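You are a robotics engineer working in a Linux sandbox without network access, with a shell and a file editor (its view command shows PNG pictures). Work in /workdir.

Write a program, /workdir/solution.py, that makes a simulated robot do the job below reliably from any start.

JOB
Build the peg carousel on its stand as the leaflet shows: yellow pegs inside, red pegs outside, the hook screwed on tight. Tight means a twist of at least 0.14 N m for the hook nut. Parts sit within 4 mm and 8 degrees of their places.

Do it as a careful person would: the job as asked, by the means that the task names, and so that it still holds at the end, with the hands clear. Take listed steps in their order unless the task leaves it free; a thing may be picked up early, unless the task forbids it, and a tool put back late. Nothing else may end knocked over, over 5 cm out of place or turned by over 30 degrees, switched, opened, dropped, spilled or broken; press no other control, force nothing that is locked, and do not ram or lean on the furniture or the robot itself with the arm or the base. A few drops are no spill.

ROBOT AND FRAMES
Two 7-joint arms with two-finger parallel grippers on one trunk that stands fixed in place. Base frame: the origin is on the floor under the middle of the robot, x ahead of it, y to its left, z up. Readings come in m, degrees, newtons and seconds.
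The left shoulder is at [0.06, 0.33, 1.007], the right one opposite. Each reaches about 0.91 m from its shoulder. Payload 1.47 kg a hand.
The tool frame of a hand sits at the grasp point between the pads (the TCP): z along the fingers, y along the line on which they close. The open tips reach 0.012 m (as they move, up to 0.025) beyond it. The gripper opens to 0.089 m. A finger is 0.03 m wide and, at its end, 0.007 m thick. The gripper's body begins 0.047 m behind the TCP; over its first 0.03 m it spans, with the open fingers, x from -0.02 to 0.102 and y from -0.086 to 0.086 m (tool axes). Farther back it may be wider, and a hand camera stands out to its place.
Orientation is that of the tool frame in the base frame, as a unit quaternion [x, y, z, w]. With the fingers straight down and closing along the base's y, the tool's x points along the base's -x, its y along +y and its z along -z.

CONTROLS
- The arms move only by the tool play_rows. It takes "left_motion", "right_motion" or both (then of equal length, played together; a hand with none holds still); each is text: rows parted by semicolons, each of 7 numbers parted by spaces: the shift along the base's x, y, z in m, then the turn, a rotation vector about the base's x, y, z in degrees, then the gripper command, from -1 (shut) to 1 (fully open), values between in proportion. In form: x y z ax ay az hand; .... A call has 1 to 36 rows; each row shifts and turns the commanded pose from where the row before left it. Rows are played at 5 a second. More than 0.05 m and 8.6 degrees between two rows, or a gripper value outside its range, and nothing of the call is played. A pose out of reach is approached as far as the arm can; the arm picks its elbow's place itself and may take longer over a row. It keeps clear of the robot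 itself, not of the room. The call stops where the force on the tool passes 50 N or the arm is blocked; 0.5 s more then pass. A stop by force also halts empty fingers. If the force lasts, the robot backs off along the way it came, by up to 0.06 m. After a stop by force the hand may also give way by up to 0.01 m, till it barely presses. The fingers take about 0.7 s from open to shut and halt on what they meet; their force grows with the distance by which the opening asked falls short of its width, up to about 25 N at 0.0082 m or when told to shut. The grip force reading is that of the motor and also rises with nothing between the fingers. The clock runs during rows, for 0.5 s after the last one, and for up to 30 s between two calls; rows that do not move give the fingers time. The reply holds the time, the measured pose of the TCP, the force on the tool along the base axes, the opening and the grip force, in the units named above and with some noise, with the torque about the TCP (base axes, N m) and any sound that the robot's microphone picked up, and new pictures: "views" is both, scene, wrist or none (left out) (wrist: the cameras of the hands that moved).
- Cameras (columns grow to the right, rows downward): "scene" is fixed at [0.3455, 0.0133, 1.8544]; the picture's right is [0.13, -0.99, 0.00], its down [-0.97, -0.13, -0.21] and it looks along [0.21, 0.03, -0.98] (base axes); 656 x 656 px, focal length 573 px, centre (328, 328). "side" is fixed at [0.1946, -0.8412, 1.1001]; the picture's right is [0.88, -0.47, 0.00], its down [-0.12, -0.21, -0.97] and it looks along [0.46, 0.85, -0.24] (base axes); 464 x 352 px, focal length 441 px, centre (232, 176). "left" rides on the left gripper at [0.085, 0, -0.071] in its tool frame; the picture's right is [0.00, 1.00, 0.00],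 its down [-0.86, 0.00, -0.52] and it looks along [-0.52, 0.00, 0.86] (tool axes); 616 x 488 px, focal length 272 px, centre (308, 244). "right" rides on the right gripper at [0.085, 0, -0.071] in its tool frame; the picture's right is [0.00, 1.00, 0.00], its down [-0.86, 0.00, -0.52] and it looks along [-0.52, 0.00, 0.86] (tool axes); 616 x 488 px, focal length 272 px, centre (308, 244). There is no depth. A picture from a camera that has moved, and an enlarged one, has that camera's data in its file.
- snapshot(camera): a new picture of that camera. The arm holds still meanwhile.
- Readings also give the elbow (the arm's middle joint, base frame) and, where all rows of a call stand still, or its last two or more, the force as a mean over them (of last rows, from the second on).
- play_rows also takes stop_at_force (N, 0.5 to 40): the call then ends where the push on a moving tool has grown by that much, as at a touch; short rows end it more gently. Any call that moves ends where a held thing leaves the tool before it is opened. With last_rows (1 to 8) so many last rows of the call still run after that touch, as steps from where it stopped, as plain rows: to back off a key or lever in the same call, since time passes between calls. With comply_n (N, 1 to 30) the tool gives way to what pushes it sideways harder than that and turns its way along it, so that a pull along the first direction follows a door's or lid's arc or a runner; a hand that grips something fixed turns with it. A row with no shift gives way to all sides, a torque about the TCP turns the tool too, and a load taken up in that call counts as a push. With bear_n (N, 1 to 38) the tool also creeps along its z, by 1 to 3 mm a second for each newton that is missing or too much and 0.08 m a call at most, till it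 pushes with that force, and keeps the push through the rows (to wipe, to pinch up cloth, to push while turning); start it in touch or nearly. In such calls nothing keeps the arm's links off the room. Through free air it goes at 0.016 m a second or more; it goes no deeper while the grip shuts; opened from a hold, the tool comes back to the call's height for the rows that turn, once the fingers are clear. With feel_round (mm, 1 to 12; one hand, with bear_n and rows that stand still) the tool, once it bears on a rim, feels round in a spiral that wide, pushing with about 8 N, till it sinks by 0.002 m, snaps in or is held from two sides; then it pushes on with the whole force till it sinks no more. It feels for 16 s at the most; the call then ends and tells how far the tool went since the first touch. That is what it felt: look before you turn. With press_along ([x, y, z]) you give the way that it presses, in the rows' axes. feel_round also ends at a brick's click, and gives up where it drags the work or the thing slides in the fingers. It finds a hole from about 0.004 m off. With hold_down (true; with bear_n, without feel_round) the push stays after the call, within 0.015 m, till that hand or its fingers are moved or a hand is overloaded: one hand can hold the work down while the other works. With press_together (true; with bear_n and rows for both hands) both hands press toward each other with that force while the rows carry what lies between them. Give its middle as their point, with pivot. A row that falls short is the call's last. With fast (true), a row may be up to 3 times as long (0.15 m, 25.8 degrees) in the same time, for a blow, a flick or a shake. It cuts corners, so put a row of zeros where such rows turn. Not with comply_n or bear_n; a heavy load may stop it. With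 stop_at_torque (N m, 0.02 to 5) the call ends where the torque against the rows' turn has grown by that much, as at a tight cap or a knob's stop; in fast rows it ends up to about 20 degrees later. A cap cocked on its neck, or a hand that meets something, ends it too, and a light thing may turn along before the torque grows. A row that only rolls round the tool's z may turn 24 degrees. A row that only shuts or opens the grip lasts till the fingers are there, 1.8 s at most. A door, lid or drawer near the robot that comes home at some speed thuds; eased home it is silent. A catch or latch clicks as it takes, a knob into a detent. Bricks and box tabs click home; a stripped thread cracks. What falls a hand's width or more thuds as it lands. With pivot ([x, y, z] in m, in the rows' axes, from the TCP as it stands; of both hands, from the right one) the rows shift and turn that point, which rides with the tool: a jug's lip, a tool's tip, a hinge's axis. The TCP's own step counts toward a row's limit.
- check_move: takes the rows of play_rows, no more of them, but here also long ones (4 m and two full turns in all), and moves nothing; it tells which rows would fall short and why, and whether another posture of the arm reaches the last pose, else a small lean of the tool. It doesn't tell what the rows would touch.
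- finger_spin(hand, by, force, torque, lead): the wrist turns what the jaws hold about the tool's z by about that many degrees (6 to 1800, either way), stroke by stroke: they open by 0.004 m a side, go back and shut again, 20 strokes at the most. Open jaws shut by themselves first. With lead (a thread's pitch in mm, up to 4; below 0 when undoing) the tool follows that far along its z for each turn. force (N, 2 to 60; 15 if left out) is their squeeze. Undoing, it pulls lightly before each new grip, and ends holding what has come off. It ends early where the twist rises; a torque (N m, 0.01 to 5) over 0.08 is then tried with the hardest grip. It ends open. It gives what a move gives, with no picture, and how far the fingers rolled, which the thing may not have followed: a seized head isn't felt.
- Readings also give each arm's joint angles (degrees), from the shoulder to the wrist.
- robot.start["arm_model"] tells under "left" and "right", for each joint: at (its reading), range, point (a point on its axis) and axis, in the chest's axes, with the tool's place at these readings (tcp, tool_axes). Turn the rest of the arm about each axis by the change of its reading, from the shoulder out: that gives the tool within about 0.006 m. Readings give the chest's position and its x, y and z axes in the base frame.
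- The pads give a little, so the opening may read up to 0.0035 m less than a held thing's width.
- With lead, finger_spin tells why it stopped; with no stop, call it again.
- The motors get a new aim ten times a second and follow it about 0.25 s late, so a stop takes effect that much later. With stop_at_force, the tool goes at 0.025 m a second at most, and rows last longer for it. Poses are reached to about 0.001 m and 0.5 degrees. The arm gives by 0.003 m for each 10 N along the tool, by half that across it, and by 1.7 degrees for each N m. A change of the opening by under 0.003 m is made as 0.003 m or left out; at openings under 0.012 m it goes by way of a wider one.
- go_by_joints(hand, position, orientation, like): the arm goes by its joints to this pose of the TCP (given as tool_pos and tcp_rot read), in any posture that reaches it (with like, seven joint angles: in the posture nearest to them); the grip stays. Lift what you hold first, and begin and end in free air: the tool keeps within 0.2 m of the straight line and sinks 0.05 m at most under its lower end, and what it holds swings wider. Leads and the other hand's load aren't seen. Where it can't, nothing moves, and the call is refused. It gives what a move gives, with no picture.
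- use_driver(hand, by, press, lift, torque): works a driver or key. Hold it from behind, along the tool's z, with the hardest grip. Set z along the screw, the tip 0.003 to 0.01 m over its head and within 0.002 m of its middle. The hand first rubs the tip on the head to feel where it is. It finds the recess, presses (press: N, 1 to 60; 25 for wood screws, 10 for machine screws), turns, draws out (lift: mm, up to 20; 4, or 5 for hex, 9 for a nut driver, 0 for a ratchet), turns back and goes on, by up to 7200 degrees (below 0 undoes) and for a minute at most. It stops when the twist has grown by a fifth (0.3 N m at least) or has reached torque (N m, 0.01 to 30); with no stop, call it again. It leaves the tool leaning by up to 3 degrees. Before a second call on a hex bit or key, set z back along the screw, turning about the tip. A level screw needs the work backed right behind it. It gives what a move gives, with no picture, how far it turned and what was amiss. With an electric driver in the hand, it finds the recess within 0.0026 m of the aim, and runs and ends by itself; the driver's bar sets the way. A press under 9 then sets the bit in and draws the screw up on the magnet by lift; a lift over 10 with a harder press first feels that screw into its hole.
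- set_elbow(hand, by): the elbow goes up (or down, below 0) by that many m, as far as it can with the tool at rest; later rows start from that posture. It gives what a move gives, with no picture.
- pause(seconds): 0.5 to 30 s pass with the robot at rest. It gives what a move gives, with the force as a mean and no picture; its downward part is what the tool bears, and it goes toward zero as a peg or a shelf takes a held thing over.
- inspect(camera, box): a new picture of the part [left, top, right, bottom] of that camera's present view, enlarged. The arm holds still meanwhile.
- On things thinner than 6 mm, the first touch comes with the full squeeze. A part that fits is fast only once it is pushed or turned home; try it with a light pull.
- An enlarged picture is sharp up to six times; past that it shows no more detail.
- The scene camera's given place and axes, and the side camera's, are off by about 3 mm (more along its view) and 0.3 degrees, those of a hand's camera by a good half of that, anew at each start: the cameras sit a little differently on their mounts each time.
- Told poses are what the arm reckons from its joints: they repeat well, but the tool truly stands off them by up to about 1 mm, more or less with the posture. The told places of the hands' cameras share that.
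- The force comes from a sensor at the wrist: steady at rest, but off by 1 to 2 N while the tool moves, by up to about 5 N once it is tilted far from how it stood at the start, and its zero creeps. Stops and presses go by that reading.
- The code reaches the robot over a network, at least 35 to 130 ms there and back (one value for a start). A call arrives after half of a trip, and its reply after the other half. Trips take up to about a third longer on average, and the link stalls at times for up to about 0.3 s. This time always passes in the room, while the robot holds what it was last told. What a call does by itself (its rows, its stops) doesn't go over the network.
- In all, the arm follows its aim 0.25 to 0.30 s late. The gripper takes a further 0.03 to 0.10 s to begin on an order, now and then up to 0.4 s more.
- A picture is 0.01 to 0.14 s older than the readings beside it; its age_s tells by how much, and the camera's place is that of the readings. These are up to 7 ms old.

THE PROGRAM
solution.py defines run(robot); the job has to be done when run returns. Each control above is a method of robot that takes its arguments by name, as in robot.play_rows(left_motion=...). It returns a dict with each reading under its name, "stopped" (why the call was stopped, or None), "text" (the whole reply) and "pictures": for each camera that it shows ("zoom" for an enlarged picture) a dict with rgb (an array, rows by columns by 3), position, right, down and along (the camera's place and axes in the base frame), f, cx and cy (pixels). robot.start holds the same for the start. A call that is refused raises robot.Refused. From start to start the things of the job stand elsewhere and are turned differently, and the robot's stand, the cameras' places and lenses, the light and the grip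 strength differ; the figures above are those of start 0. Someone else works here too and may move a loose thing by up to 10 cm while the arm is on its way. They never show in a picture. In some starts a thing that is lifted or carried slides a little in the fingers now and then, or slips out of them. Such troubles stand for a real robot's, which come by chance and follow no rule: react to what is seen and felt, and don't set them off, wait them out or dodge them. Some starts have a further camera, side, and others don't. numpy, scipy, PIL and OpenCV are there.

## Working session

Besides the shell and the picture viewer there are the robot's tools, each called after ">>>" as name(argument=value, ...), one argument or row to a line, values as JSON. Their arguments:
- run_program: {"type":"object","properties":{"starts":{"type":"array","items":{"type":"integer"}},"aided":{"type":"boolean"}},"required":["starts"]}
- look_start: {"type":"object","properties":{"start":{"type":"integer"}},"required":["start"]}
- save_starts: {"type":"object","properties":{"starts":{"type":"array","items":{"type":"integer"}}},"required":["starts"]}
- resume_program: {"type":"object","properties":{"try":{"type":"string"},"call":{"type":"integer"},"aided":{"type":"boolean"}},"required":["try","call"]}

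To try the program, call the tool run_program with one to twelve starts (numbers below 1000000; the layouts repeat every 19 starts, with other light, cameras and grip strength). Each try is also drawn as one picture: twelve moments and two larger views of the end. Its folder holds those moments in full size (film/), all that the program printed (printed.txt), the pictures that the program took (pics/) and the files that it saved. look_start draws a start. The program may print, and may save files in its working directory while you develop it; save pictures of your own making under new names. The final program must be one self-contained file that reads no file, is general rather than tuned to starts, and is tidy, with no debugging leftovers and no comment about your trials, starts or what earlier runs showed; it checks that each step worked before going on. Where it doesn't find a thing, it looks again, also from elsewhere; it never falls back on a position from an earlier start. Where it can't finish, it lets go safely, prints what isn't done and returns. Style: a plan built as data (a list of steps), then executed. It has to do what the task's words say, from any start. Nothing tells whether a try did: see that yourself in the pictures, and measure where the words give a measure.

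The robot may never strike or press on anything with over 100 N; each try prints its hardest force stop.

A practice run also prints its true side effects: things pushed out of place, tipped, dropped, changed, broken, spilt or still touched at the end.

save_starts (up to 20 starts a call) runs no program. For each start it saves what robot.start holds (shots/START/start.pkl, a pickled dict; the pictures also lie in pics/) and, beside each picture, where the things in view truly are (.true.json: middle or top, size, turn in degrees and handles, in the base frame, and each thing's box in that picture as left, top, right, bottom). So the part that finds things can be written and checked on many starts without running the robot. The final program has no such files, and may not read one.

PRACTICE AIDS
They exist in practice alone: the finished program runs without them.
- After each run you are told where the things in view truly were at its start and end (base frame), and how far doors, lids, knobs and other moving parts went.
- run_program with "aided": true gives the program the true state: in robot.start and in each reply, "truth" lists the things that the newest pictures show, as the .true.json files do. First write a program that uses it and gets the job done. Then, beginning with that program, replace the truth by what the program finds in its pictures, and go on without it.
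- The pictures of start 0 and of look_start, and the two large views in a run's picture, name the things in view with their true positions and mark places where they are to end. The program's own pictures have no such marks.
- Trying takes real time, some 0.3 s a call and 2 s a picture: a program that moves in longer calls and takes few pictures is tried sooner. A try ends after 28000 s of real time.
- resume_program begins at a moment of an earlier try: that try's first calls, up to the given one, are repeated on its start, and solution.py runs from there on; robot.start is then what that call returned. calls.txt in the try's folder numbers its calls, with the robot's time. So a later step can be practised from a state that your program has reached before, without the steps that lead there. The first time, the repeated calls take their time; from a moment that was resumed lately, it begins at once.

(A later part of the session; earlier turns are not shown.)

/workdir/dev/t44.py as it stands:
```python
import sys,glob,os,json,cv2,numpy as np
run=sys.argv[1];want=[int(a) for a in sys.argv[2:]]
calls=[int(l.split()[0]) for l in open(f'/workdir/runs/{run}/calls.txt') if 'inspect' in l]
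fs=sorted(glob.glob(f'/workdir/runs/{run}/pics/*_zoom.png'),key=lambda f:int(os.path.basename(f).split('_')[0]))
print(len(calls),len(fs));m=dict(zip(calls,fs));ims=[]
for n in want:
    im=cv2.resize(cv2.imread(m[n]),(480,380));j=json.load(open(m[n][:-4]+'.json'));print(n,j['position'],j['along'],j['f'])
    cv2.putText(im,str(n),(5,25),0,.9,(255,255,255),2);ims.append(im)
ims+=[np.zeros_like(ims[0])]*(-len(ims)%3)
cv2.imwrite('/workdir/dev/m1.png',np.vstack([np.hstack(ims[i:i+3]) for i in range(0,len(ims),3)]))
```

>>> run_program(
  starts=[194,195,197,198,199,200,201,202,203,204],
)

```text
start 194: the program ran to its end; ended at 1519 s after 742 calls; force stops 0; side effects: none; picture: runs/060_start194/film.png
truly, at the start (base frame, m): carousel arm middle [0.547, 0.351, 0.756], turned -85.0 degrees; hanging peg middle [0.742, -0.281, 0.779], turned -111.0 degrees; hanging peg middle [0.606, -0.211, 0.779], turned -74.0 degrees; carousel arm middle [0.717, 0.463, 0.752], turned 87.0 degrees; hanging peg middle [0.51, 0.091, 0.779], turned 146.0 degrees; hanging peg middle [0.52, -0.342, 0.779], turned 171.0 degrees; carousel arm middle [0.777, 0.293, 0.756], turned 95.0 degrees; hanging peg middle [0.592, -0.386, 0.779], turned 179.0 degrees; hanging peg middle [0.782, -0.059, 0.779], turned 3.0 degrees; carousel arm middle [0.675, 0.308, 0.768], turned 0.0 degrees; hanging peg middle [0.594, -0.332, 0.779], turned -170.0 degrees; hanging peg middle [0.505, -0.194, 0.779], turned -105.0 degrees; carousel arm middle [0.675, 0.264, 0.768], turned 0.0 degrees; hanging peg middle [0.712, 0.112, 0.779], turned 169.0 degrees; hanging peg middle [0.736, -0.218, 0.779], turned -106.0 degrees; carousel arm middle [0.619, 0.164, 0.756], turned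 -7.0 degrees
truly, at the end (base frame, m): carousel arm middle [0.747, 0.073, 0.814], turned 26.0 degrees; hanging peg middle [0.749, 0.074, 0.811], turned -154.0 degrees; hanging peg middle [0.79, 0.094, 0.811], turned 27.0 degrees; carousel arm middle [0.742, -0.001, 0.814], turned -34.0 degrees; hanging peg middle [0.685, 0.116, 0.811], turned -92.0 degrees; hanging peg middle [0.57, -0.013, 0.81], turned -154.0 degrees; carousel arm middle [0.618, 0.082, 0.814], turned 146.0 degrees; hanging peg middle [0.675, -0.036, 0.811], turned 88.0 degrees; hanging peg middle [0.688, 0.162, 0.81], turned -94.0 degrees; carousel arm middle [0.613, 0.008, 0.814], turned -154.0 degrees; hanging peg middle [0.617, 0.083, 0.811], turned -33.0 degrees; hanging peg middle [0.782, -0.028, 0.81], turned -39.0 degrees; carousel arm middle [0.685, 0.114, 0.814], turned 86.0 degrees; hanging peg middle [0.743, -0.002, 0.811], turned -28.0 degrees; hanging peg middle [0.672, -0.082, 0.811], turned -88.0 degrees; carousel arm middle [0.675, -0.034, 0.814], turned -94.0 degrees
The carousel is built.

start 195: the program ran to its end; ended at 1565 s after 778 calls; force stops 0; side effects: none; picture: runs/060_start195/film.png
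truly, at the start (base frame, m): carousel arm middle [0.728, 0.439, 0.767], turned 176.0 degrees; hanging peg middle [0.785, -0.253, 0.779], turned 15.0 degrees; hanging peg middle [0.638, -0.356, 0.779], turned -40.0 degrees; carousel arm middle [0.592, 0.454, 0.751], turned -131.0 degrees; hanging peg middle [0.76, -0.146, 0.779], turned -58.0 degrees; hanging peg middle [0.771, -0.216, 0.779], turned -156.0 degrees; carousel arm middle [0.675, 0.352, 0.768], turned 0.0 degrees; hanging peg middle [0.751, -0.305, 0.779], turned 117.0 degrees; hanging peg middle [0.536, 0.032, 0.779], turned 69.0 degrees; carousel arm middle [0.536, 0.312, 0.756], turned 128.0 degrees; hanging peg middle [0.528, -0.361, 0.779], turned 110.0 degrees; hanging peg middle [0.653, -0.256, 0.78], turned 1.0 degrees; carousel arm middle [0.675, 0.264, 0.768], turned 0.0 degrees; hanging peg middle [0.722, -0.076, 0.779], turned -153.0 degrees; hanging peg middle [0.525, -0.293, 0.779], turned 112.0 degrees; carousel arm middle [0.688, 0.171, 0.756], turned 106.0 degrees
truly, at the end (base frame, m): carousel arm middle [0.682, 0.114, 0.814], turned 89.0 degrees; hanging peg middle [0.676, -0.036, 0.811], turned 87.0 degrees; hanging peg middle [0.576, 0.105, 0.811], turned 149.0 degrees; carousel arm middle [0.745, 0.076, 0.814], turned 29.0 degrees; hanging peg middle [0.615, 0.081, 0.811], turned -31.0 degrees; hanging peg middle [0.787, 0.099, 0.81], turned 32.0 degrees; carousel arm middle [0.743, 0.0, 0.814], turned -32.0 degrees; hanging peg middle [0.747, 0.077, 0.811], turned -150.0 degrees; hanging peg middle [0.783, -0.025, 0.81], turned 146.0 degrees; carousel arm middle [0.617, 0.08, 0.814], turned 148.0 degrees; hanging peg middle [0.682, 0.116, 0.811], turned -96.0 degrees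; hanging peg middle [0.674, -0.083, 0.811], turned -93.0 degrees; carousel arm middle [0.614, 0.006, 0.814], turned -153.0 degrees; hanging peg middle [0.745, 0.0, 0.811], turned -35.0 degrees; hanging peg middle [0.572, -0.016, 0.81], turned -153.0 degrees; carousel arm middle [0.676, -0.034, 0.814], turned -93.0 degrees
Setback: the hook slipped out of the fingers.
The carousel is built.

start 197: the program ran to its end; ended at 1819 s after 854 calls; force stops 0; side effects: none; picture: runs/060_start197/film.png
truly, at the start (base frame, m): carousel arm middle [0.625, 0.49, 0.768], turned 0.0 degrees; hanging peg middle [0.653, -0.311, 0.779], turned -26.0 degrees; hanging peg middle [0.451, -0.284, 0.779], turned 139.0 degrees; carousel arm middle [0.5, 0.455, 0.756], turned -95.0 degrees; hanging peg middle [0.654, -0.05, 0.779], turned 14.0 degrees; hanging peg middle [0.674, -0.188, 0.756], turned 4.0 degrees; carousel arm middle [0.741, 0.334, 0.756], turned -65.0 degrees; hanging peg middle [0.747, -0.23, 0.756], turned -81.0 degrees; hanging peg middle [0.674, 0.008, 0.779], turned -9.0 degrees; carousel arm middle [0.62, 0.411, 0.758], turned 91.0 degrees; hanging peg middle [0.728, -0.167, 0.779], turned -157.0 degrees; hanging peg middle [0.546, -0.167, 0.769], turned 119.0 degrees; carousel arm middle [0.625, 0.314, 0.768], turned 0.0 degrees; hanging peg middle [0.713, 0.066, 0.779], turned 104.0 degrees; hanging peg middle [0.68, -0.231, 0.757], turned -132.0 degrees; carousel arm middle [0.537, 0.206, 0.756], turned 109.0 degrees
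truly, at the end (base frame, m): carousel arm middle [0.563, 0.058, 0.815], turned -155.0 degrees; hanging peg middle [0.566, 0.132, 0.811], turned 148.0 degrees; hanging peg middle [0.738, 0.147, 0.811], turned -153.0 degrees; carousel arm middle [0.567, 0.131, 0.815], turned 147.0 degrees; hanging peg middle [0.561, 0.057, 0.811], turned -158.0 degrees; hanging peg middle [0.732, 0.024, 0.811], turned 151.0 degrees; carousel arm middle [0.696, 0.125, 0.815], turned 28.0 degrees; hanging peg middle [0.625, 0.014, 0.811], turned 84.0 degrees; hanging peg middle [0.519, 0.038, 0.811], turned 25.0 degrees; carousel arm middle [0.692, 0.05, 0.815], turned -33.0 degrees; hanging peg middle [0.634, 0.166, 0.811], turned -90.0 degrees; hanging peg middle [0.638, 0.212, 0.811], turned -91.0 degrees; carousel arm middle [0.634, 0.164, 0.815], turned 86.0 degrees; hanging peg middle [0.697, 0.125, 0.811], turned -151.0 degrees; hanging peg middle [0.527, 0.157, 0.811], turned 148.0 degrees; carousel arm middle [0.625, 0.016, 0.815], turned -94.0 degrees
Setback: the hook is not where it was.
Setback: the fingers have no room at the red peg.
The carousel is built.

start 198: the program ran to its end; ended at 1403 s after 701 calls; force stops 0; side effects: none; picture: runs/060_start198/film.png
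truly, at the start (base frame, m): carousel arm middle [0.574, 0.352, 0.778], turned -28.0 degrees; hanging peg middle [0.467, -0.304, 0.779], turned -83.0 degrees; hanging peg middle [0.668, -0.33, 0.779], turned 95.0 degrees; carousel arm middle [0.723, 0.325, 0.756], turned 162.0 degrees; hanging peg middle [0.473, -0.175, 0.779], turned 167.0 degrees; hanging peg middle [0.712, -0.243, 0.779], turned -100.0 degrees; carousel arm middle [0.496, 0.328, 0.756], turned -90.0 degrees; hanging peg middle [0.676, -0.417, 0.779], turned 165.0 degrees; hanging peg middle [0.611, -0.184, 0.779], turned -33.0 degrees; carousel arm middle [0.625, 0.258, 0.768], turned 0.0 degrees; hanging peg middle [0.465, -0.228, 0.779], turned 30.0 degrees; hanging peg middle [0.503, -0.422, 0.779], turned 28.0 degrees; carousel arm middle [0.507, 0.22, 0.756], turned -173.0 degrees; hanging peg middle [0.709, -0.053, 0.779], turned 50.0 degrees; hanging peg middle [0.71, -0.306, 0.779], turned 37.0 degrees; carousel arm middle [0.605, 0.127, 0.756], turned -114.0 degrees
truly, at the end (base frame, m): carousel arm middle [0.563, -0.043, 0.815], turned -154.0 degrees; hanging peg middle [0.566, 0.032, 0.811], turned -28.0 degrees; hanging peg middle [0.638, 0.112, 0.811], turned -94.0 degrees; carousel arm middle [0.696, 0.023, 0.815], turned 27.0 degrees; hanging peg middle [0.693, -0.053, 0.811], turned 142.0 degrees; hanging peg middle [0.52, -0.064, 0.811], turned -150.0 degrees; carousel arm middle [0.624, -0.084, 0.815], turned -95.0 degrees; hanging peg middle [0.624, -0.086, 0.811], turned 82.0 degrees; hanging peg middle [0.739, 0.045, 0.811], turned 27.0 degrees; carousel arm middle [0.692, -0.052, 0.815], turned -34.0 degrees; hanging peg middle [0.698, 0.024, 0.811], turned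 25.0 degrees; hanging peg middle [0.731, -0.079, 0.811], turned 145.0 degrees; carousel arm middle [0.635, 0.064, 0.815], turned 87.0 degrees; hanging peg middle [0.561, -0.043, 0.811], turned 25.0 degrees; hanging peg middle [0.527, 0.057, 0.811], turned 150.0 degrees; carousel arm middle [0.568, 0.031, 0.815], turned 147.0 degrees
The carousel is built.

start 199: the program ran to its end; ended at 1387 s after 703 calls; force stops 0; side effects: none; picture: runs/060_start199/film.png
truly, at the start (base frame, m): carousel arm middle [0.597, 0.335, 0.77], turned 135.0 degrees; hanging peg middle [0.741, -0.277, 0.779], turned 14.0 degrees; hanging peg middle [0.733, -0.229, 0.779], turned -30.0 degrees; carousel arm middle [0.731, 0.346, 0.754], turned -1.0 degrees; hanging peg middle [0.666, -0.126, 0.779], turned -102.0 degrees; hanging peg middle [0.678, -0.44, 0.779], turned -94.0 degrees; carousel arm middle [0.499, 0.282, 0.756], turned 120.0 degrees; hanging peg middle [0.488, -0.36, 0.779], turned 47.0 degrees; hanging peg middle [0.614, -0.132, 0.779], turned 42.0 degrees; carousel arm middle [0.625, 0.258, 0.768], turned 0.0 degrees; hanging peg middle [0.479, -0.247, 0.779], turned 134.0 degrees; hanging peg middle [0.449, -0.301, 0.779], turned 31.0 degrees; carousel arm middle [0.625, 0.214, 0.768], turned 0.0 degrees; hanging peg middle [0.702, -0.17, 0.779], turned 35.0 degrees; hanging peg middle [0.681, -0.36, 0.779], turned 76.0 degrees; carousel arm middle [0.557, 0.142, 0.756], turned 133.0 degrees
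truly, at the end (base frame, m): carousel arm middle [0.693, -0.051, 0.815], turned -33.0 degrees; hanging peg middle [0.694, -0.052, 0.811], turned -34.0 degrees; hanging peg middle [0.528, 0.056, 0.811], turned 148.0 degrees; carousel arm middle [0.626, -0.084, 0.815], turned -94.0 degrees; hanging peg middle [0.698, 0.023, 0.811], turned 26.0 degrees; hanging peg middle [0.623, -0.132, 0.811], turned 92.0 degrees; carousel arm middle [0.697, 0.022, 0.815], turned 26.0 degrees; hanging peg middle [0.562, -0.045, 0.811], turned 28.0 degrees; hanging peg middle [0.522, -0.067, 0.811], turned -152.0 degrees; carousel arm middle [0.564, -0.045, 0.815], turned -152.0 degrees; hanging peg middle [0.566, 0.031, 0.811], turned 144.0 degrees; hanging peg middle [0.733, -0.077, 0.811], turned 147.0 degrees; carousel arm middle [0.634, 0.064, 0.815], turned 87.0 degrees; hanging peg middle [0.634, 0.066, 0.811], turned 90.0 degrees; hanging peg middle [0.74, 0.043, 0.811], turned 26.0 degrees; carousel arm middle [0.568, 0.03, 0.815], turned 147.0 degrees
Setback: the fingers have no room at the arm.
The carousel is built.

start 200: the program ran to its end; ended at 1660 s after 872 calls; force stops 0; side effects: none; picture: runs/060_start200/film.png
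truly, at the start (base frame, m): carousel arm middle [0.608, 0.424, 0.752], turned 110.0 degrees; hanging peg middle [0.564, -0.353, 0.779], turned 88.0 degrees; hanging peg middle [0.57, -0.455, 0.77], turned -91.0 degrees; carousel arm middle [0.633, 0.295, 0.78], turned 172.0 degrees; hanging peg middle [0.659, 0.123, 0.779], turned 166.0 degrees; hanging peg middle [0.479, -0.295, 0.779], turned -79.0 degrees; carousel arm middle [0.5, 0.231, 0.756], turned 41.0 degrees; hanging peg middle [0.682, -0.43, 0.779], turned -162.0 degrees; hanging peg middle [0.517, 0.003, 0.779], turned 126.0 degrees; carousel arm middle [0.625, 0.258, 0.768], turned 0.0 degrees; hanging peg middle [0.454, -0.362, 0.779], turned 3.0 degrees; hanging peg middle [0.536, -0.403, 0.779], turned -140.0 degrees; carousel arm middle [0.625, 0.214, 0.768], turned 0.0 degrees; hanging peg middle [0.493, -0.161, 0.779], turned -3.0 degrees; hanging peg middle [0.729, -0.282, 0.779], turned -148.0 degrees; carousel arm middle [0.555, 0.109, 0.756], turned 97.0 degrees
truly, at the end (base frame, m): carousel arm middle [0.627, -0.084, 0.815], turned -92.0 degrees; hanging peg middle [0.566, 0.031, 0.811], turned -31.0 degrees; hanging peg middle [0.626, -0.132, 0.811], turned 88.0 degrees; carousel arm middle [0.564, -0.045, 0.815], turned -151.0 degrees; hanging peg middle [0.563, -0.046, 0.811], turned 29.0 degrees; hanging peg middle [0.738, 0.047, 0.811], turned 28.0 degrees; carousel arm middle [0.696, 0.025, 0.815], turned 27.0 degrees; hanging peg middle [0.693, -0.051, 0.811], turned -34.0 degrees; hanging peg middle [0.732, -0.076, 0.811], turned 146.0 degrees; carousel arm middle [0.692, -0.05, 0.815], turned -33.0 degrees; hanging peg middle [0.627, -0.086, 0.811], turned -92.0 degrees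; hanging peg middle [0.526, 0.055, 0.811], turned -30.0 degrees; carousel arm middle [0.633, 0.065, 0.815], turned 88.0 degrees; hanging peg middle [0.697, 0.025, 0.811], turned 27.0 degrees; hanging peg middle [0.523, -0.068, 0.811], turned -149.0 degrees; carousel arm middle [0.567, 0.03, 0.815], turned 148.0 degrees
Setback: the red peg does not go into its place.
Setback: the red peg slipped out of the fingers.
Setback: the red peg slipped out of the fingers.
The carousel is built.

start 201: the program ran to its end; ended at 1409 s after 714 calls; force stops 0; side effects: none; picture: runs/060_start201/film.png
truly, at the start (base frame, m): carousel arm middle [0.575, 0.44, 0.768], turned 0.0 degrees; hanging peg middle [0.419, -0.18, 0.779], turned 6.0 degrees; hanging peg middle [0.525, -0.354, 0.779], turned -43.0 degrees; carousel arm middle [0.475, 0.419, 0.756], turned -103.0 degrees; hanging peg middle [0.419, 0.138, 0.779], turned -9.0 degrees; hanging peg middle [0.464, -0.345, 0.779], turned 7.0 degrees; carousel arm middle [0.676, 0.314, 0.756], turned 84.0 degrees; hanging peg middle [0.673, -0.3, 0.779], turned 47.0 degrees; hanging peg middle [0.691, -0.125, 0.779], turned 156.0 degrees; carousel arm middle [0.575, 0.308, 0.768], turned 0.0 degrees; hanging peg middle [0.388, -0.24, 0.77], turned -78.0 degrees; hanging peg middle [0.593, -0.339, 0.779], turned 14.0 degrees; carousel arm middle [0.575, 0.264, 0.768], turned 0.0 degrees; hanging peg middle [0.558, -0.028, 0.779], turned -70.0 degrees; hanging peg middle [0.501, -0.259, 0.779], turned -180.0 degrees; carousel arm middle [0.585, 0.179, 0.756], turned -59.0 degrees
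truly, at the end (base frame, m): carousel arm middle [0.642, -0.002, 0.815], turned -35.0 degrees; hanging peg middle [0.512, 0.005, 0.811], turned -155.0 degrees; hanging peg middle [0.471, -0.016, 0.811], turned -155.0 degrees; carousel arm middle [0.576, -0.034, 0.815], turned -93.0 degrees; hanging peg middle [0.648, 0.073, 0.811], turned 24.0 degrees; hanging peg middle [0.478, 0.108, 0.811], turned 147.0 degrees; carousel arm middle [0.647, 0.072, 0.815], turned 26.0 degrees; hanging peg middle [0.576, -0.036, 0.811], turned 88.0 degrees; hanging peg middle [0.587, 0.162, 0.811], turned -98.0 degrees; carousel arm middle [0.584, 0.114, 0.815], turned 87.0 degrees; hanging peg middle [0.643, -0.003, 0.811], turned -35.0 degrees; hanging peg middle [0.681, -0.029, 0.811], turned -33.0 degrees; carousel arm middle [0.514, 0.006, 0.815], turned -153.0 degrees; hanging peg middle [0.584, 0.116, 0.811], turned -88.0 degrees; hanging peg middle [0.69, 0.093, 0.811], turned -154.0 degrees; carousel arm middle [0.518, 0.081, 0.815], turned 146.0 degrees
Setback: the fingers have no room at the arm.
The carousel is built.

start 202: the program ran to its end; ended at 1506 s after 732 calls; force stops 0; side effects: none; picture: runs/060_start202/film.png
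truly, at the start (base frame, m): carousel arm middle [0.629, 0.482, 0.752], turned 75.0 degrees; hanging peg middle [0.617, -0.343, 0.779], turned 97.0 degrees; hanging peg middle [0.47, -0.376, 0.779], turned 145.0 degrees; carousel arm middle [0.575, 0.396, 0.768], turned 0.0 degrees; hanging peg middle [0.413, 0.01, 0.779], turned -27.0 degrees; hanging peg middle [0.528, -0.381, 0.779], turned -96.0 degrees; carousel arm middle [0.575, 0.352, 0.768], turned 0.0 degrees; hanging peg middle [0.663, -0.267, 0.779], turned -30.0 degrees; hanging peg middle [0.563, -0.07, 0.779], turned 144.0 degrees; carousel arm middle [0.665, 0.283, 0.756], turned -91.0 degrees; hanging peg middle [0.42, -0.338, 0.779], turned 71.0 degrees; hanging peg middle [0.492, -0.332, 0.779], turned -164.0 degrees; carousel arm middle [0.453, 0.369, 0.756], turned 58.0 degrees; hanging peg middle [0.553, -0.035, 0.779], turned -17.0 degrees; hanging peg middle [0.438, -0.193, 0.779], turned 94.0 degrees; carousel arm middle [0.517, 0.179, 0.756], turned 151.0 degrees
truly, at the end (base frame, m): carousel arm middle [0.585, 0.115, 0.815], turned 86.0 degrees; hanging peg middle [0.575, -0.036, 0.811], turned 88.0 degrees; hanging peg middle [0.477, 0.106, 0.811], turned -32.0 degrees; carousel arm middle [0.642, -0.001, 0.815], turned -34.0 degrees; hanging peg middle [0.648, 0.074, 0.811], turned -153.0 degrees; hanging peg middle [0.587, 0.163, 0.811], turned 87.0 degrees; carousel arm middle [0.513, 0.008, 0.815], turned -154.0 degrees; hanging peg middle [0.516, 0.082, 0.811], turned 147.0 degrees; hanging peg middle [0.681, -0.028, 0.811], turned 147.0 degrees; carousel arm middle [0.647, 0.073, 0.815], turned 26.0 degrees; hanging peg middle [0.643, -0.002, 0.811], turned 144.0 degrees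; hanging peg middle [0.571, -0.082, 0.811], turned 85.0 degrees; carousel arm middle [0.575, -0.034, 0.815], turned -94.0 degrees; hanging peg middle [0.511, 0.007, 0.811], turned -156.0 degrees; hanging peg middle [0.69, 0.094, 0.811], turned -156.0 degrees; carousel arm middle [0.517, 0.081, 0.815], turned 148.0 degrees
The carousel is built.

start 203: the program ran to its end; ended at 1611 s after 853 calls; force stops 0; side effects: none; picture: runs/060_start203/film.png
truly, at the start (base frame, m): carousel arm middle [0.722, 0.384, 0.752], turned 31.0 degrees; hanging peg middle [0.507, -0.449, 0.779], turned 58.0 degrees; hanging peg middle [0.547, -0.441, 0.779], turned -164.0 degrees; carousel arm middle [0.675, 0.296, 0.768], turned 0.0 degrees; hanging peg middle [0.755, -0.066, 0.779], turned -84.0 degrees; hanging peg middle [0.762, -0.415, 0.779], turned 93.0 degrees; carousel arm middle [0.675, 0.252, 0.768], turned 0.0 degrees; hanging peg middle [0.741, -0.352, 0.779], turned -157.0 degrees; hanging peg middle [0.544, -0.029, 0.779], turned -38.0 degrees; carousel arm middle [0.79, 0.218, 0.756], turned 76.0 degrees; hanging peg middle [0.608, -0.495, 0.779], turned -139.0 degrees; hanging peg middle [0.52, -0.28, 0.779], turned -53.0 degrees; carousel arm middle [0.639, 0.151, 0.771], turned -140.0 degrees; hanging peg middle [0.714, -0.265, 0.779], turned -59.0 degrees; hanging peg middle [0.665, -0.433, 0.779], turned -119.0 degrees; carousel arm middle [0.618, 0.067, 0.756], turned 152.0 degrees
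truly, at the end (base frame, m): carousel arm middle [0.614, -0.094, 0.815], turned -153.0 degrees; hanging peg middle [0.683, 0.016, 0.811], turned -91.0 degrees; hanging peg middle [0.578, 0.007, 0.812], turned -33.0 degrees; carousel arm middle [0.744, -0.099, 0.815], turned -31.0 degrees; hanging peg middle [0.612, -0.095, 0.811], turned -152.0 degrees; hanging peg middle [0.685, 0.062, 0.811], turned -92.0 degrees; carousel arm middle [0.677, -0.134, 0.815], turned -93.0 degrees; hanging peg middle [0.677, -0.136, 0.811], turned 86.0 degrees; hanging peg middle [0.789, -0.004, 0.811], turned 31.0 degrees; carousel arm middle [0.683, 0.014, 0.815], turned 88.0 degrees; hanging peg middle [0.745, -0.1, 0.811], turned -33.0 degrees; hanging peg middle [0.571, -0.116, 0.811], turned 26.0 degrees; carousel arm middle [0.618, -0.019, 0.815], turned 147.0 degrees; hanging peg middle [0.748, -0.025, 0.811], turned 27.0 degrees; hanging peg middle [0.785, -0.124, 0.811], turned -32.0 degrees; carousel arm middle [0.747, -0.026, 0.815], turned 28.0 degrees
Setback: the arm slipped out of the fingers.
The carousel is built.

start 204: the program ran to its end; ended at 1719 s after 916 calls; force stops 0; side effects: carousel red1 is still touched; picture: runs/060_start204/film.png
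truly, at the start (base frame, m): carousel arm middle [0.707, 0.478, 0.751], turned -156.0 degrees; hanging peg middle [0.772, -0.182, 0.779], turned 40.0 degrees; hanging peg middle [0.766, -0.237, 0.779], turned 66.0 degrees; carousel arm middle [0.675, 0.396, 0.768], turned 0.0 degrees; hanging peg middle [0.539, -0.155, 0.779], turned 9.0 degrees; hanging peg middle [0.62, -0.211, 0.774], turned 99.0 degrees; carousel arm middle [0.562, 0.274, 0.756], turned 84.0 degrees; hanging peg middle [0.727, -0.342, 0.779], turned -135.0 degrees; hanging peg middle [0.751, 0.073, 0.779], turned -143.0 degrees; carousel arm middle [0.542, 0.414, 0.756], turned 131.0 degrees; hanging peg middle [0.726, -0.253, 0.779], turned -55.0 degrees; hanging peg middle [0.541, -0.352, 0.779], turned -67.0 degrees; carousel arm middle [0.68, 0.33, 0.771], turned -6.0 degrees; hanging peg middle [0.676, -0.016, 0.779], turned -178.0 degrees; hanging peg middle [0.605, -0.338, 0.779], turned -49.0 degrees; carousel arm middle [0.61, 0.172, 0.756], turned -100.0 degrees
truly, at the end (base frame, m): carousel arm middle [0.747, 0.074, 0.815], turned 26.0 degrees; hanging peg middle [0.677, -0.036, 0.811], turned 88.0 degrees; hanging peg middle [0.575, 0.103, 0.811], turned -30.0 degrees; carousel arm middle [0.682, 0.115, 0.815], turned 89.0 degrees; hanging peg middle [0.746, 0.002, 0.811], turned -30.0 degrees; hanging peg middle [0.469, -0.16, 1.0], turned 167.0 degrees; carousel arm middle [0.616, 0.079, 0.815], turned 149.0 degrees; hanging peg middle [0.682, 0.116, 0.811], turned -92.0 degrees; hanging peg middle [0.786, -0.021, 0.811], turned 148.0 degrees; carousel arm middle [0.677, -0.034, 0.815], turned -92.0 degrees; hanging peg middle [0.615, 0.079, 0.811], turned -32.0 degrees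; hanging peg middle [0.683, 0.163, 0.811], turned -95.0 degrees; carousel arm middle [0.744, 0.003, 0.815], turned -29.0 degrees; hanging peg middle [0.612, 0.006, 0.811], turned 26.0 degrees; hanging peg middle [0.675, -0.082, 0.811], turned -92.0 degrees; carousel arm middle [0.613, 0.007, 0.815], turned -154.0 degrees
Setback: the arm slipped out of the fingers.
Setback: the hook slipped out of the fingers.
Setback: the fingers have no room at the arm.
Setback: the hook slipped out of the fingers.
Setback: the red peg measured 12 mm in the fingers instead of 10.
Setback: the red peg measured 12 mm in the fingers instead of 10.
Setback: the left arm has no free way.
Setback: row 1 steps farther than a row can; nothing moved.
Setback: row 1 steps farther than a row can; nothing moved.
Setback: row 1 steps farther than a row can; nothing moved.
Setback: row 1 steps farther than a row can; nothing moved.
Setback: row 1 steps farther than a row can; nothing moved.
Not done: press the red pegs into the outer holes; look the carousel over and straighten its arms.
```

```bash
cd /workdir && tail -62 runs/060_start204/calls.txt | cut -c1-200
```

```text
845 1627.5 s play_rows
846 1629.4 s play_rows
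847 1632.8 s play_rows
848 1639.2 s play_rows
849 1639.3 s inspect
850 1643.0 s play_rows
851 1643.1 s inspect
852 1652.3 s play_rows
853 1652.4 s inspect
854 1652.5 s inspect
855 1652.6 s inspect
856 1652.7 s inspect
857 1652.8 s inspect
858 1652.9 s inspect
859 1653.0 s inspect
860 1653.1 s inspect
861 1653.2 s inspect
862 1657.7 s play_rows
863 1657.8 s inspect
864 1657.9 s inspect
865 1658.0 s inspect
866 1658.1 s inspect
867 1662.3 s play_rows
868 1662.4 s inspect
869 1662.5 s inspect
870 1662.6 s inspect
871 1662.7 s inspect
872 1667.0 s play_rows
873 1667.1 s inspect
874 1667.2 s inspect
875 1667.3 s inspect
876 1667.4 s inspect
877 1678.2 s play_rows
878 1678.3 s inspect
879 1679.8 s play_rows
880 1682.0 s play_rows
881 1683.0 s play_rows
882 1685.1 s play_rows
883 1689.5 s play_rows
884 1691.6 s play_rows
885 1695.3 s play_rows
886 1695.4 s inspect
887 1703.7 s play_rows
888 1705.6 s play_rows
889 1706.7 s play_rows
890 1706.8 s inspect
891 1707.8 s play_rows
892 1709.0 s play_rows
893 1709.0 s inspect
894 1710.1 s play_rows
895 1711.2 s play_rows
896 1711.3 s inspect
897 1712.2 s play_rows
898 1713.3 s play_rows
899 1713.4 s inspect
900 1714.2 s play_rows
901 1715.4 s play_rows
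902 1715.5 s inspect
903 1716.3 s play_rows
904 1717.5 s play_rows
905 1717.6 s inspect
906 1718.4 s play_rows
```

View /workdir/runs/060_start204/film.png

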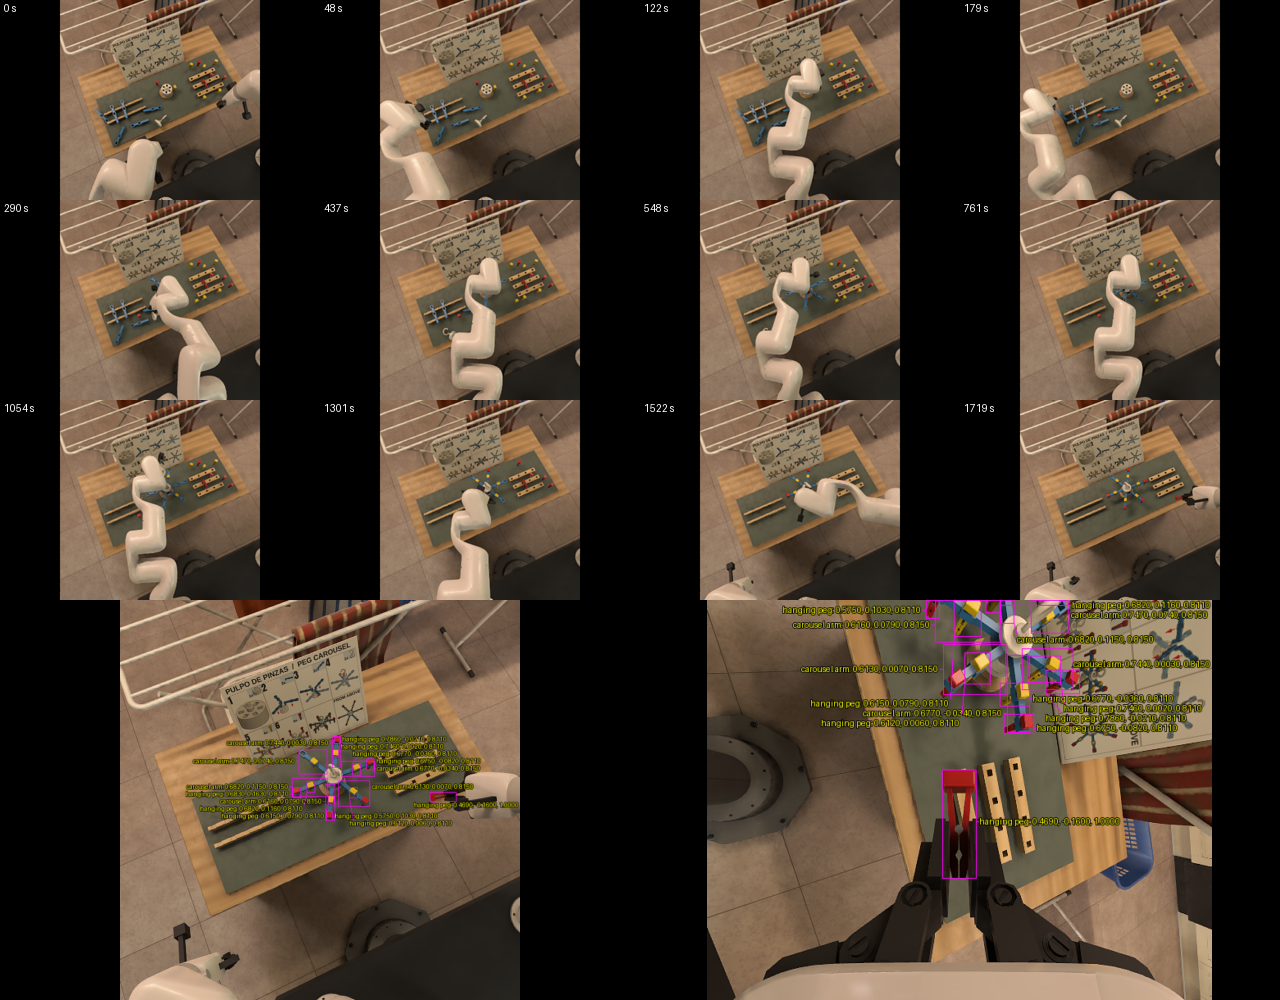

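```bash
cd /workdir && python dev/t44.py 060_start204 843 851 878 886 890 893 896 902 905 || (grep inspect runs/060_start204/calls.txt | tail -50 | cut -d' ' -f1 | tr '\n' ' '; python dev/t44.py 060_start204 849 851 878 886 890 893 896 902 905); sed -n 800,850p runs/060_start204/calls.txt | tr '\n' ';'; grep -vc "play_rows\|inspect" runs/060_start204/calls.txt; head -3 runs/060_start204/calls.txt; ls runs/060_start204/pics | sort -n | tail -12; sed -n 1,170p src/66_planner.py
```

```text
354 354
819 820 821 822 823 824 826 827 828 829 831 832 833 834 836 837 838 839 841 849 851 853 854 855 856 857 858 859 860 861 863 864 865 866 868 869 870 871 873 874 875 876 878 886 890 893 896 899 902 905 354 354
849 [0.4732, 0.0965, 1.0277] [0.7519, -0.1992, -0.6285] 572.9
851 [0.4728, 0.0983, 1.0283] [0.7527, -0.2001, -0.6272] 576.9
878 [0.5819, -0.2117, 0.9749] [0.4012, 0.025, -0.9156] 1274.3
886 [0.5043, -0.0575, 1.1922] [0.2959, -0.0033, -0.9552] 704.9
890 [0.4337, -0.1881, 1.1563] [0.3124, -0.0321, -0.9494] 708.8
893 [0.4315, -0.1688, 1.1442] [0.3317, -0.0654, -0.9411] 708.7
896 [0.4283, -0.1508, 1.1353] [0.3501, -0.0939, -0.932] 711.9
902 [0.4258, -0.1359, 1.1245] [0.3619, -0.1242, -0.9238] 711.9
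905 [0.4249, -0.1317, 1.1207] [0.3665, -0.1321, -0.9209] 708.7
800 1555.3 s play_rows;801 1555.4 s inspect;802 1562.2 s play_rows;803 1565.5 s play_rows;804 1565.6 s inspect;805 1567.0 s play_rows;806 1569.3 s play_rows;807 1570.3 s play_rows;808 1571.3 s play_rows;809 1573.1 s play_rows;810 1576.6 s play_rows;811 1582.9 s play_rows;812 1583.0 s inspect;813 1587.2 s play_rows;814 1587.3 s inspect;815 1596.5 s play_rows;816 1596.8 s inspect;817 1596.8 s inspect;818 1597.0 s inspect;819 1597.0 s inspect;820 1597.2 s inspect;821 1597.2 s inspect;822 1597.4 s inspect;823 1597.5 s inspect;824 1597.6 s inspect;825 1601.7 s play_rows;826 1601.8 s inspect;827 1601.9 s inspect;828 1602.0 s inspect;829 1602.1 s inspect;830 1605.9 s play_rows;831 1605.9 s inspect;832 1606.0 s inspect;833 1606.1 s inspect;834 1606.2 s inspect;835 1611.3 s play_rows;836 1611.4 s inspect;837 1611.5 s inspect;838 1611.6 s inspect;839 1611.7 s inspect;840 1621.8 s play_rows;841 1621.8 s inspect;842 1623.3 s play_rows;843 1625.5 s play_rows;844 1626.5 s play_rows;845 1627.5 s play_rows;846 1629.4 s play_rows;847 1632.8 s play_rows;848 1639.2 s play_rows;849 1639.3 s inspect;850 1643.0 s play_rows;12
1 3.2 s go_by_joints
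2 6.1 s go_by_joints
3 6.2 s inspect
949_zoom.json
949_zoom.png
953_zoom.json
953_zoom.png
957_zoom.json
957_zoom.png
961_zoom.json
961_zoom.png
965_zoom.json
965_zoom.png
969_zoom.json
969_zoom.png


# ---------------------------------------------------------------- planning a part's way

MOUTH = prism(circle(14, 8)[:-1], [3]) * MM
STRAIGHT_UP = (np.zeros(3),)
SLIDES = (*STRAIGHT_UP, *(turn(a)[:, 0] * d + UP * 2 * MM for d in (0.02, 0.04, 0.07) for a in range(0, 360, 30)))


def way_out(T, slide):
    """Poses on the way of something that slides from pose T and is then lifted."""
    shares = np.linspace(0, 1, 1 + round(np.linalg.norm(slide) / 0.01))[1:]
    return [shifted(T, slide * share) for share in shares] + [raised(shifted(T, slide), d) for d in (0.012, 0.025, 0.045, 0.06, HOVER)]


@dataclass(eq=False)
class Hold:
    """A hand on a part at a station: the fingers, opened to so many mm, come from or go so far along back."""
    station: object
    grip: Grip
    tool: np.ndarray
    opening: int
    back: np.ndarray
    far: float
    slide: np.ndarray
    cost: float

    @property
    def hand(self):
        return self.station.hand


class Station:
    """The ways in which one hand can hold a part where it lies or is to go; target is that part or seat.

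    With a cant the pads meet the part askew by so many degrees, and square it up as they shut.
    Slides are the ways along which the part has room to be drawn out before it is lifted.
    """

    def __init__(self, hand, target, at, clutter, extra=0.0, grips=None, cant=0, slides=STRAIGHT_UP):
        at = raised(at, max(0, -clutter.headroom(target.kind.shape, at)))
        self.hand, self.target, self.pose, self.clutter, self.cant, self.slides = hand, target, at, clutter, cant, slides
        self.grips, self.holds, askew = grips or target.kind.grips, {}, turn(roll=cant)
        self.tools = np.array([at @ inverse(grip.pose) @ pose(askew, grip.touch - askew @ grip.touch) for grip in self.grips])
        leans = np.degrees(np.arccos(-self.tools[:, 2, 2].clip(-1, 1)))
        self.rough = np.where(leans < 70, extra + (leans / 40) ** 2 + [grip.cost for grip in self.grips], np.inf)
        if isinstance(target, Seat):
            self.rough += [seating_cost(target.kind, grip) for grip in self.grips]
        possible = np.isfinite(self.rough)
        joints, awkward = hand.chain.solve(self.tools[possible])
        self.rough[possible] += awkward
        if isinstance(target, Seat) and target.kind is HOOKS:
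            self.rough[possible] += ramp(hand.chain.roll(joints), 25 - ROLL, 85 - ROLL) * 3

    @cached_property
    def with_part(self):
        return self.clutter.plus((self.target.kind.shape, self.pose))

    def hold(self, index):
        """The hold with this grip, or None if the fingers have no room."""
        if index not in self.holds:
            self.holds[index] = self.find_hold(self.grips[index], self.tools[index], self.rough[index])
        return self.holds[index]

    def find_hold(self, grip, tool, cost):
        shut = gripper_shape(grip.width)
        headroom = self.clutter.headroom(shut, tool)
        if headroom < 1.2 * MM or self.clutter.spacing(shut, tool, 2 * MM) < 1.2 * MM:
            return None
        widest = self.with_part.spacing(gripper_shape(grip.width + 14), tool, 7 * MM)
        opening = grip.width + int(np.clip(7.5 + widest / MM, 4, 14))
        shape = gripper_shape(opening)
        upward = unit(UP - tool[:3, 1] * tool[2, 1])
        ways = [self.way_in(shape, tool, back) for back in (upward, -tool[:3, 2])[:1 + (upward @ tool[:3, 2] > -0.99)]]
        room, back, far = max(ways, key=lambda option: option[0] + option[1][2] * MM)
        for slide in self.slides if room >= MM else ():
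            if apart(self.clutter, [(shut, T) for T in way_out(tool, slide)], 3 * MM if slide.any() else MM):
                room = min(room, *(self.clutter.spacing(shut, T, 7 * MM) for T in way_out(tool, slide)[::2]))
                break
        else:
            return None
        if isinstance(self.target, Seat):
            hovers = [shifted(tool, back * 0.02), raised(tool, self.target.kind.entry + 0.008)]
        else:
            hovers = [shifted(tool, back * far), shifted(tool, slide), shifted(tool, slide + UP * 0.05)]
        if not self.hand.reaches(hovers, 4).all():
            return None
        cost += 4 * ramp(room, 6 * MM, 0) ** 2 + 0.5 * ramp(headroom, 3 * MM, 1 * MM) + 20 * (np.linalg.norm(slide) + far - HOVER)
        cost += 5 * ramp(self.clutter.berths.spacing(shape, tool, 4.5 * MM), 4.5 * MM, 0)
        if isinstance(self.target, Seat):
            cost += 3 * self.clutter.hidden((hovers[1] @ HAND_CAMERA)[:3, 3], carry(self.target.pose, MOUTH)).mean()
        return Hold(self, grip, tool, opening, back, far, slide, cost)

    def way_in(self, opened, tool, back):
        """The room that the open fingers have along back, and from how far out they can come down from above."""
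        room = 7 * MM
        for far in (0, 0.012, 0.027, 0.05, HOVER, 0.095, 0.115, 0.135):
            hover = shifted(tool, back * far)
            room = min(room, self.with_part.spacing(opened, hover, 7 * MM))
            if room < MM or far >= HOVER and apart(self.with_part, [(opened, raised(hover, d)) for d in (0.02, 0.05)], 4 * MM):
                return room, back, far
        return 0, back, far

    def ranked(self):
        return np.argsort(self.rough)[:np.isfinite(self.rough).sum()]


def seating_cost(kind, grip):
    """What speaks against pushing a part into its seat with this grip."""
    (_, _, z), axis, flip, pitch = grip.family
    if kind is HOOKS:
        return 0 if z > 50 and pitch == 0 and grip.offset == (0, 18) else np.inf
    if kind is ARMS:
        return max(0, within(grip.pose, grip.touch)[0] / 0.009 - 1) + 2 * (flip < 0) if axis == Y else np.inf
    return 1.0 * (axis != Y) + 0.5 * (20 < pitch < 70) if z > 0 else np.inf


def best_holds(stations, count):
    """The best holds at these stations, one of each family at the most."""
    options = sorted(((s.rough[k], n, k) for n, s in enumerate(stations) for k in s.ranked()))
    best = {}
    for rough, number, index in options:
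        station = stations[number]
        family = number, station.grips[index].family
        if family in best and best[family].cost <= rough:
            continue
        if len(best) >= count and sorted(hold.cost for hold in best.values())[count - 1] <= rough:
            break
        hold = station.hold(index)
        if hold and (family not in best or hold.cost < best[family].cost):
            best[family] = hold
    return sorted(best.values(), key=lambda hold: hold.cost)[:count]


@dataclass(eq=False)
class Pass:
    """A part goes, at this pose, to the taker's grip."""
    pose: np.ndarray
    taker: Hand
    grip: Grip
    cost: float


@dataclass(eq=False)
class Transfer:
    pick: Hold
    place: Hold
    passes: tuple = ()

    @property
    def cost(self):
        return self.pick.cost + self.place.cost + sum(step.cost for step in self.passes)


def direct_transfer(picks, places):
    """The best way with one grip from any of the picks to any of the places."""
    pairs = [(pick, place) for pick in picks for place in places if pick.hand is place.hand]
    rough = np.array([pick.rough + place.rough for pick, place in pairs], ndmin=2)
    best = None
    for flat in np.argsort(rough, axis=None)[:np.isfinite(rough).sum()]:
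        pair, index = divmod(flat, rough.shape[1])
        if best and best.cost <= rough[pair, index]:
            break
        first = pairs[pair][0].hold(index)
        last = first and pairs[pair][1].hold(index)
        if last and (not best or first.cost + last.cost < best.cost):
            best = Transfer(first, last)
    return best

Traceback (most recent call last):
  File "/workdir/dev/t44.py", line 7, in <module>
    im=cv2.resize(cv2.imread(m[n]),(480,380));j=json.load(open(m[n][:-4]+'.json'));print(n,j['position'],j['along'],j['f'])
                             ~^^^
KeyError: 843
```

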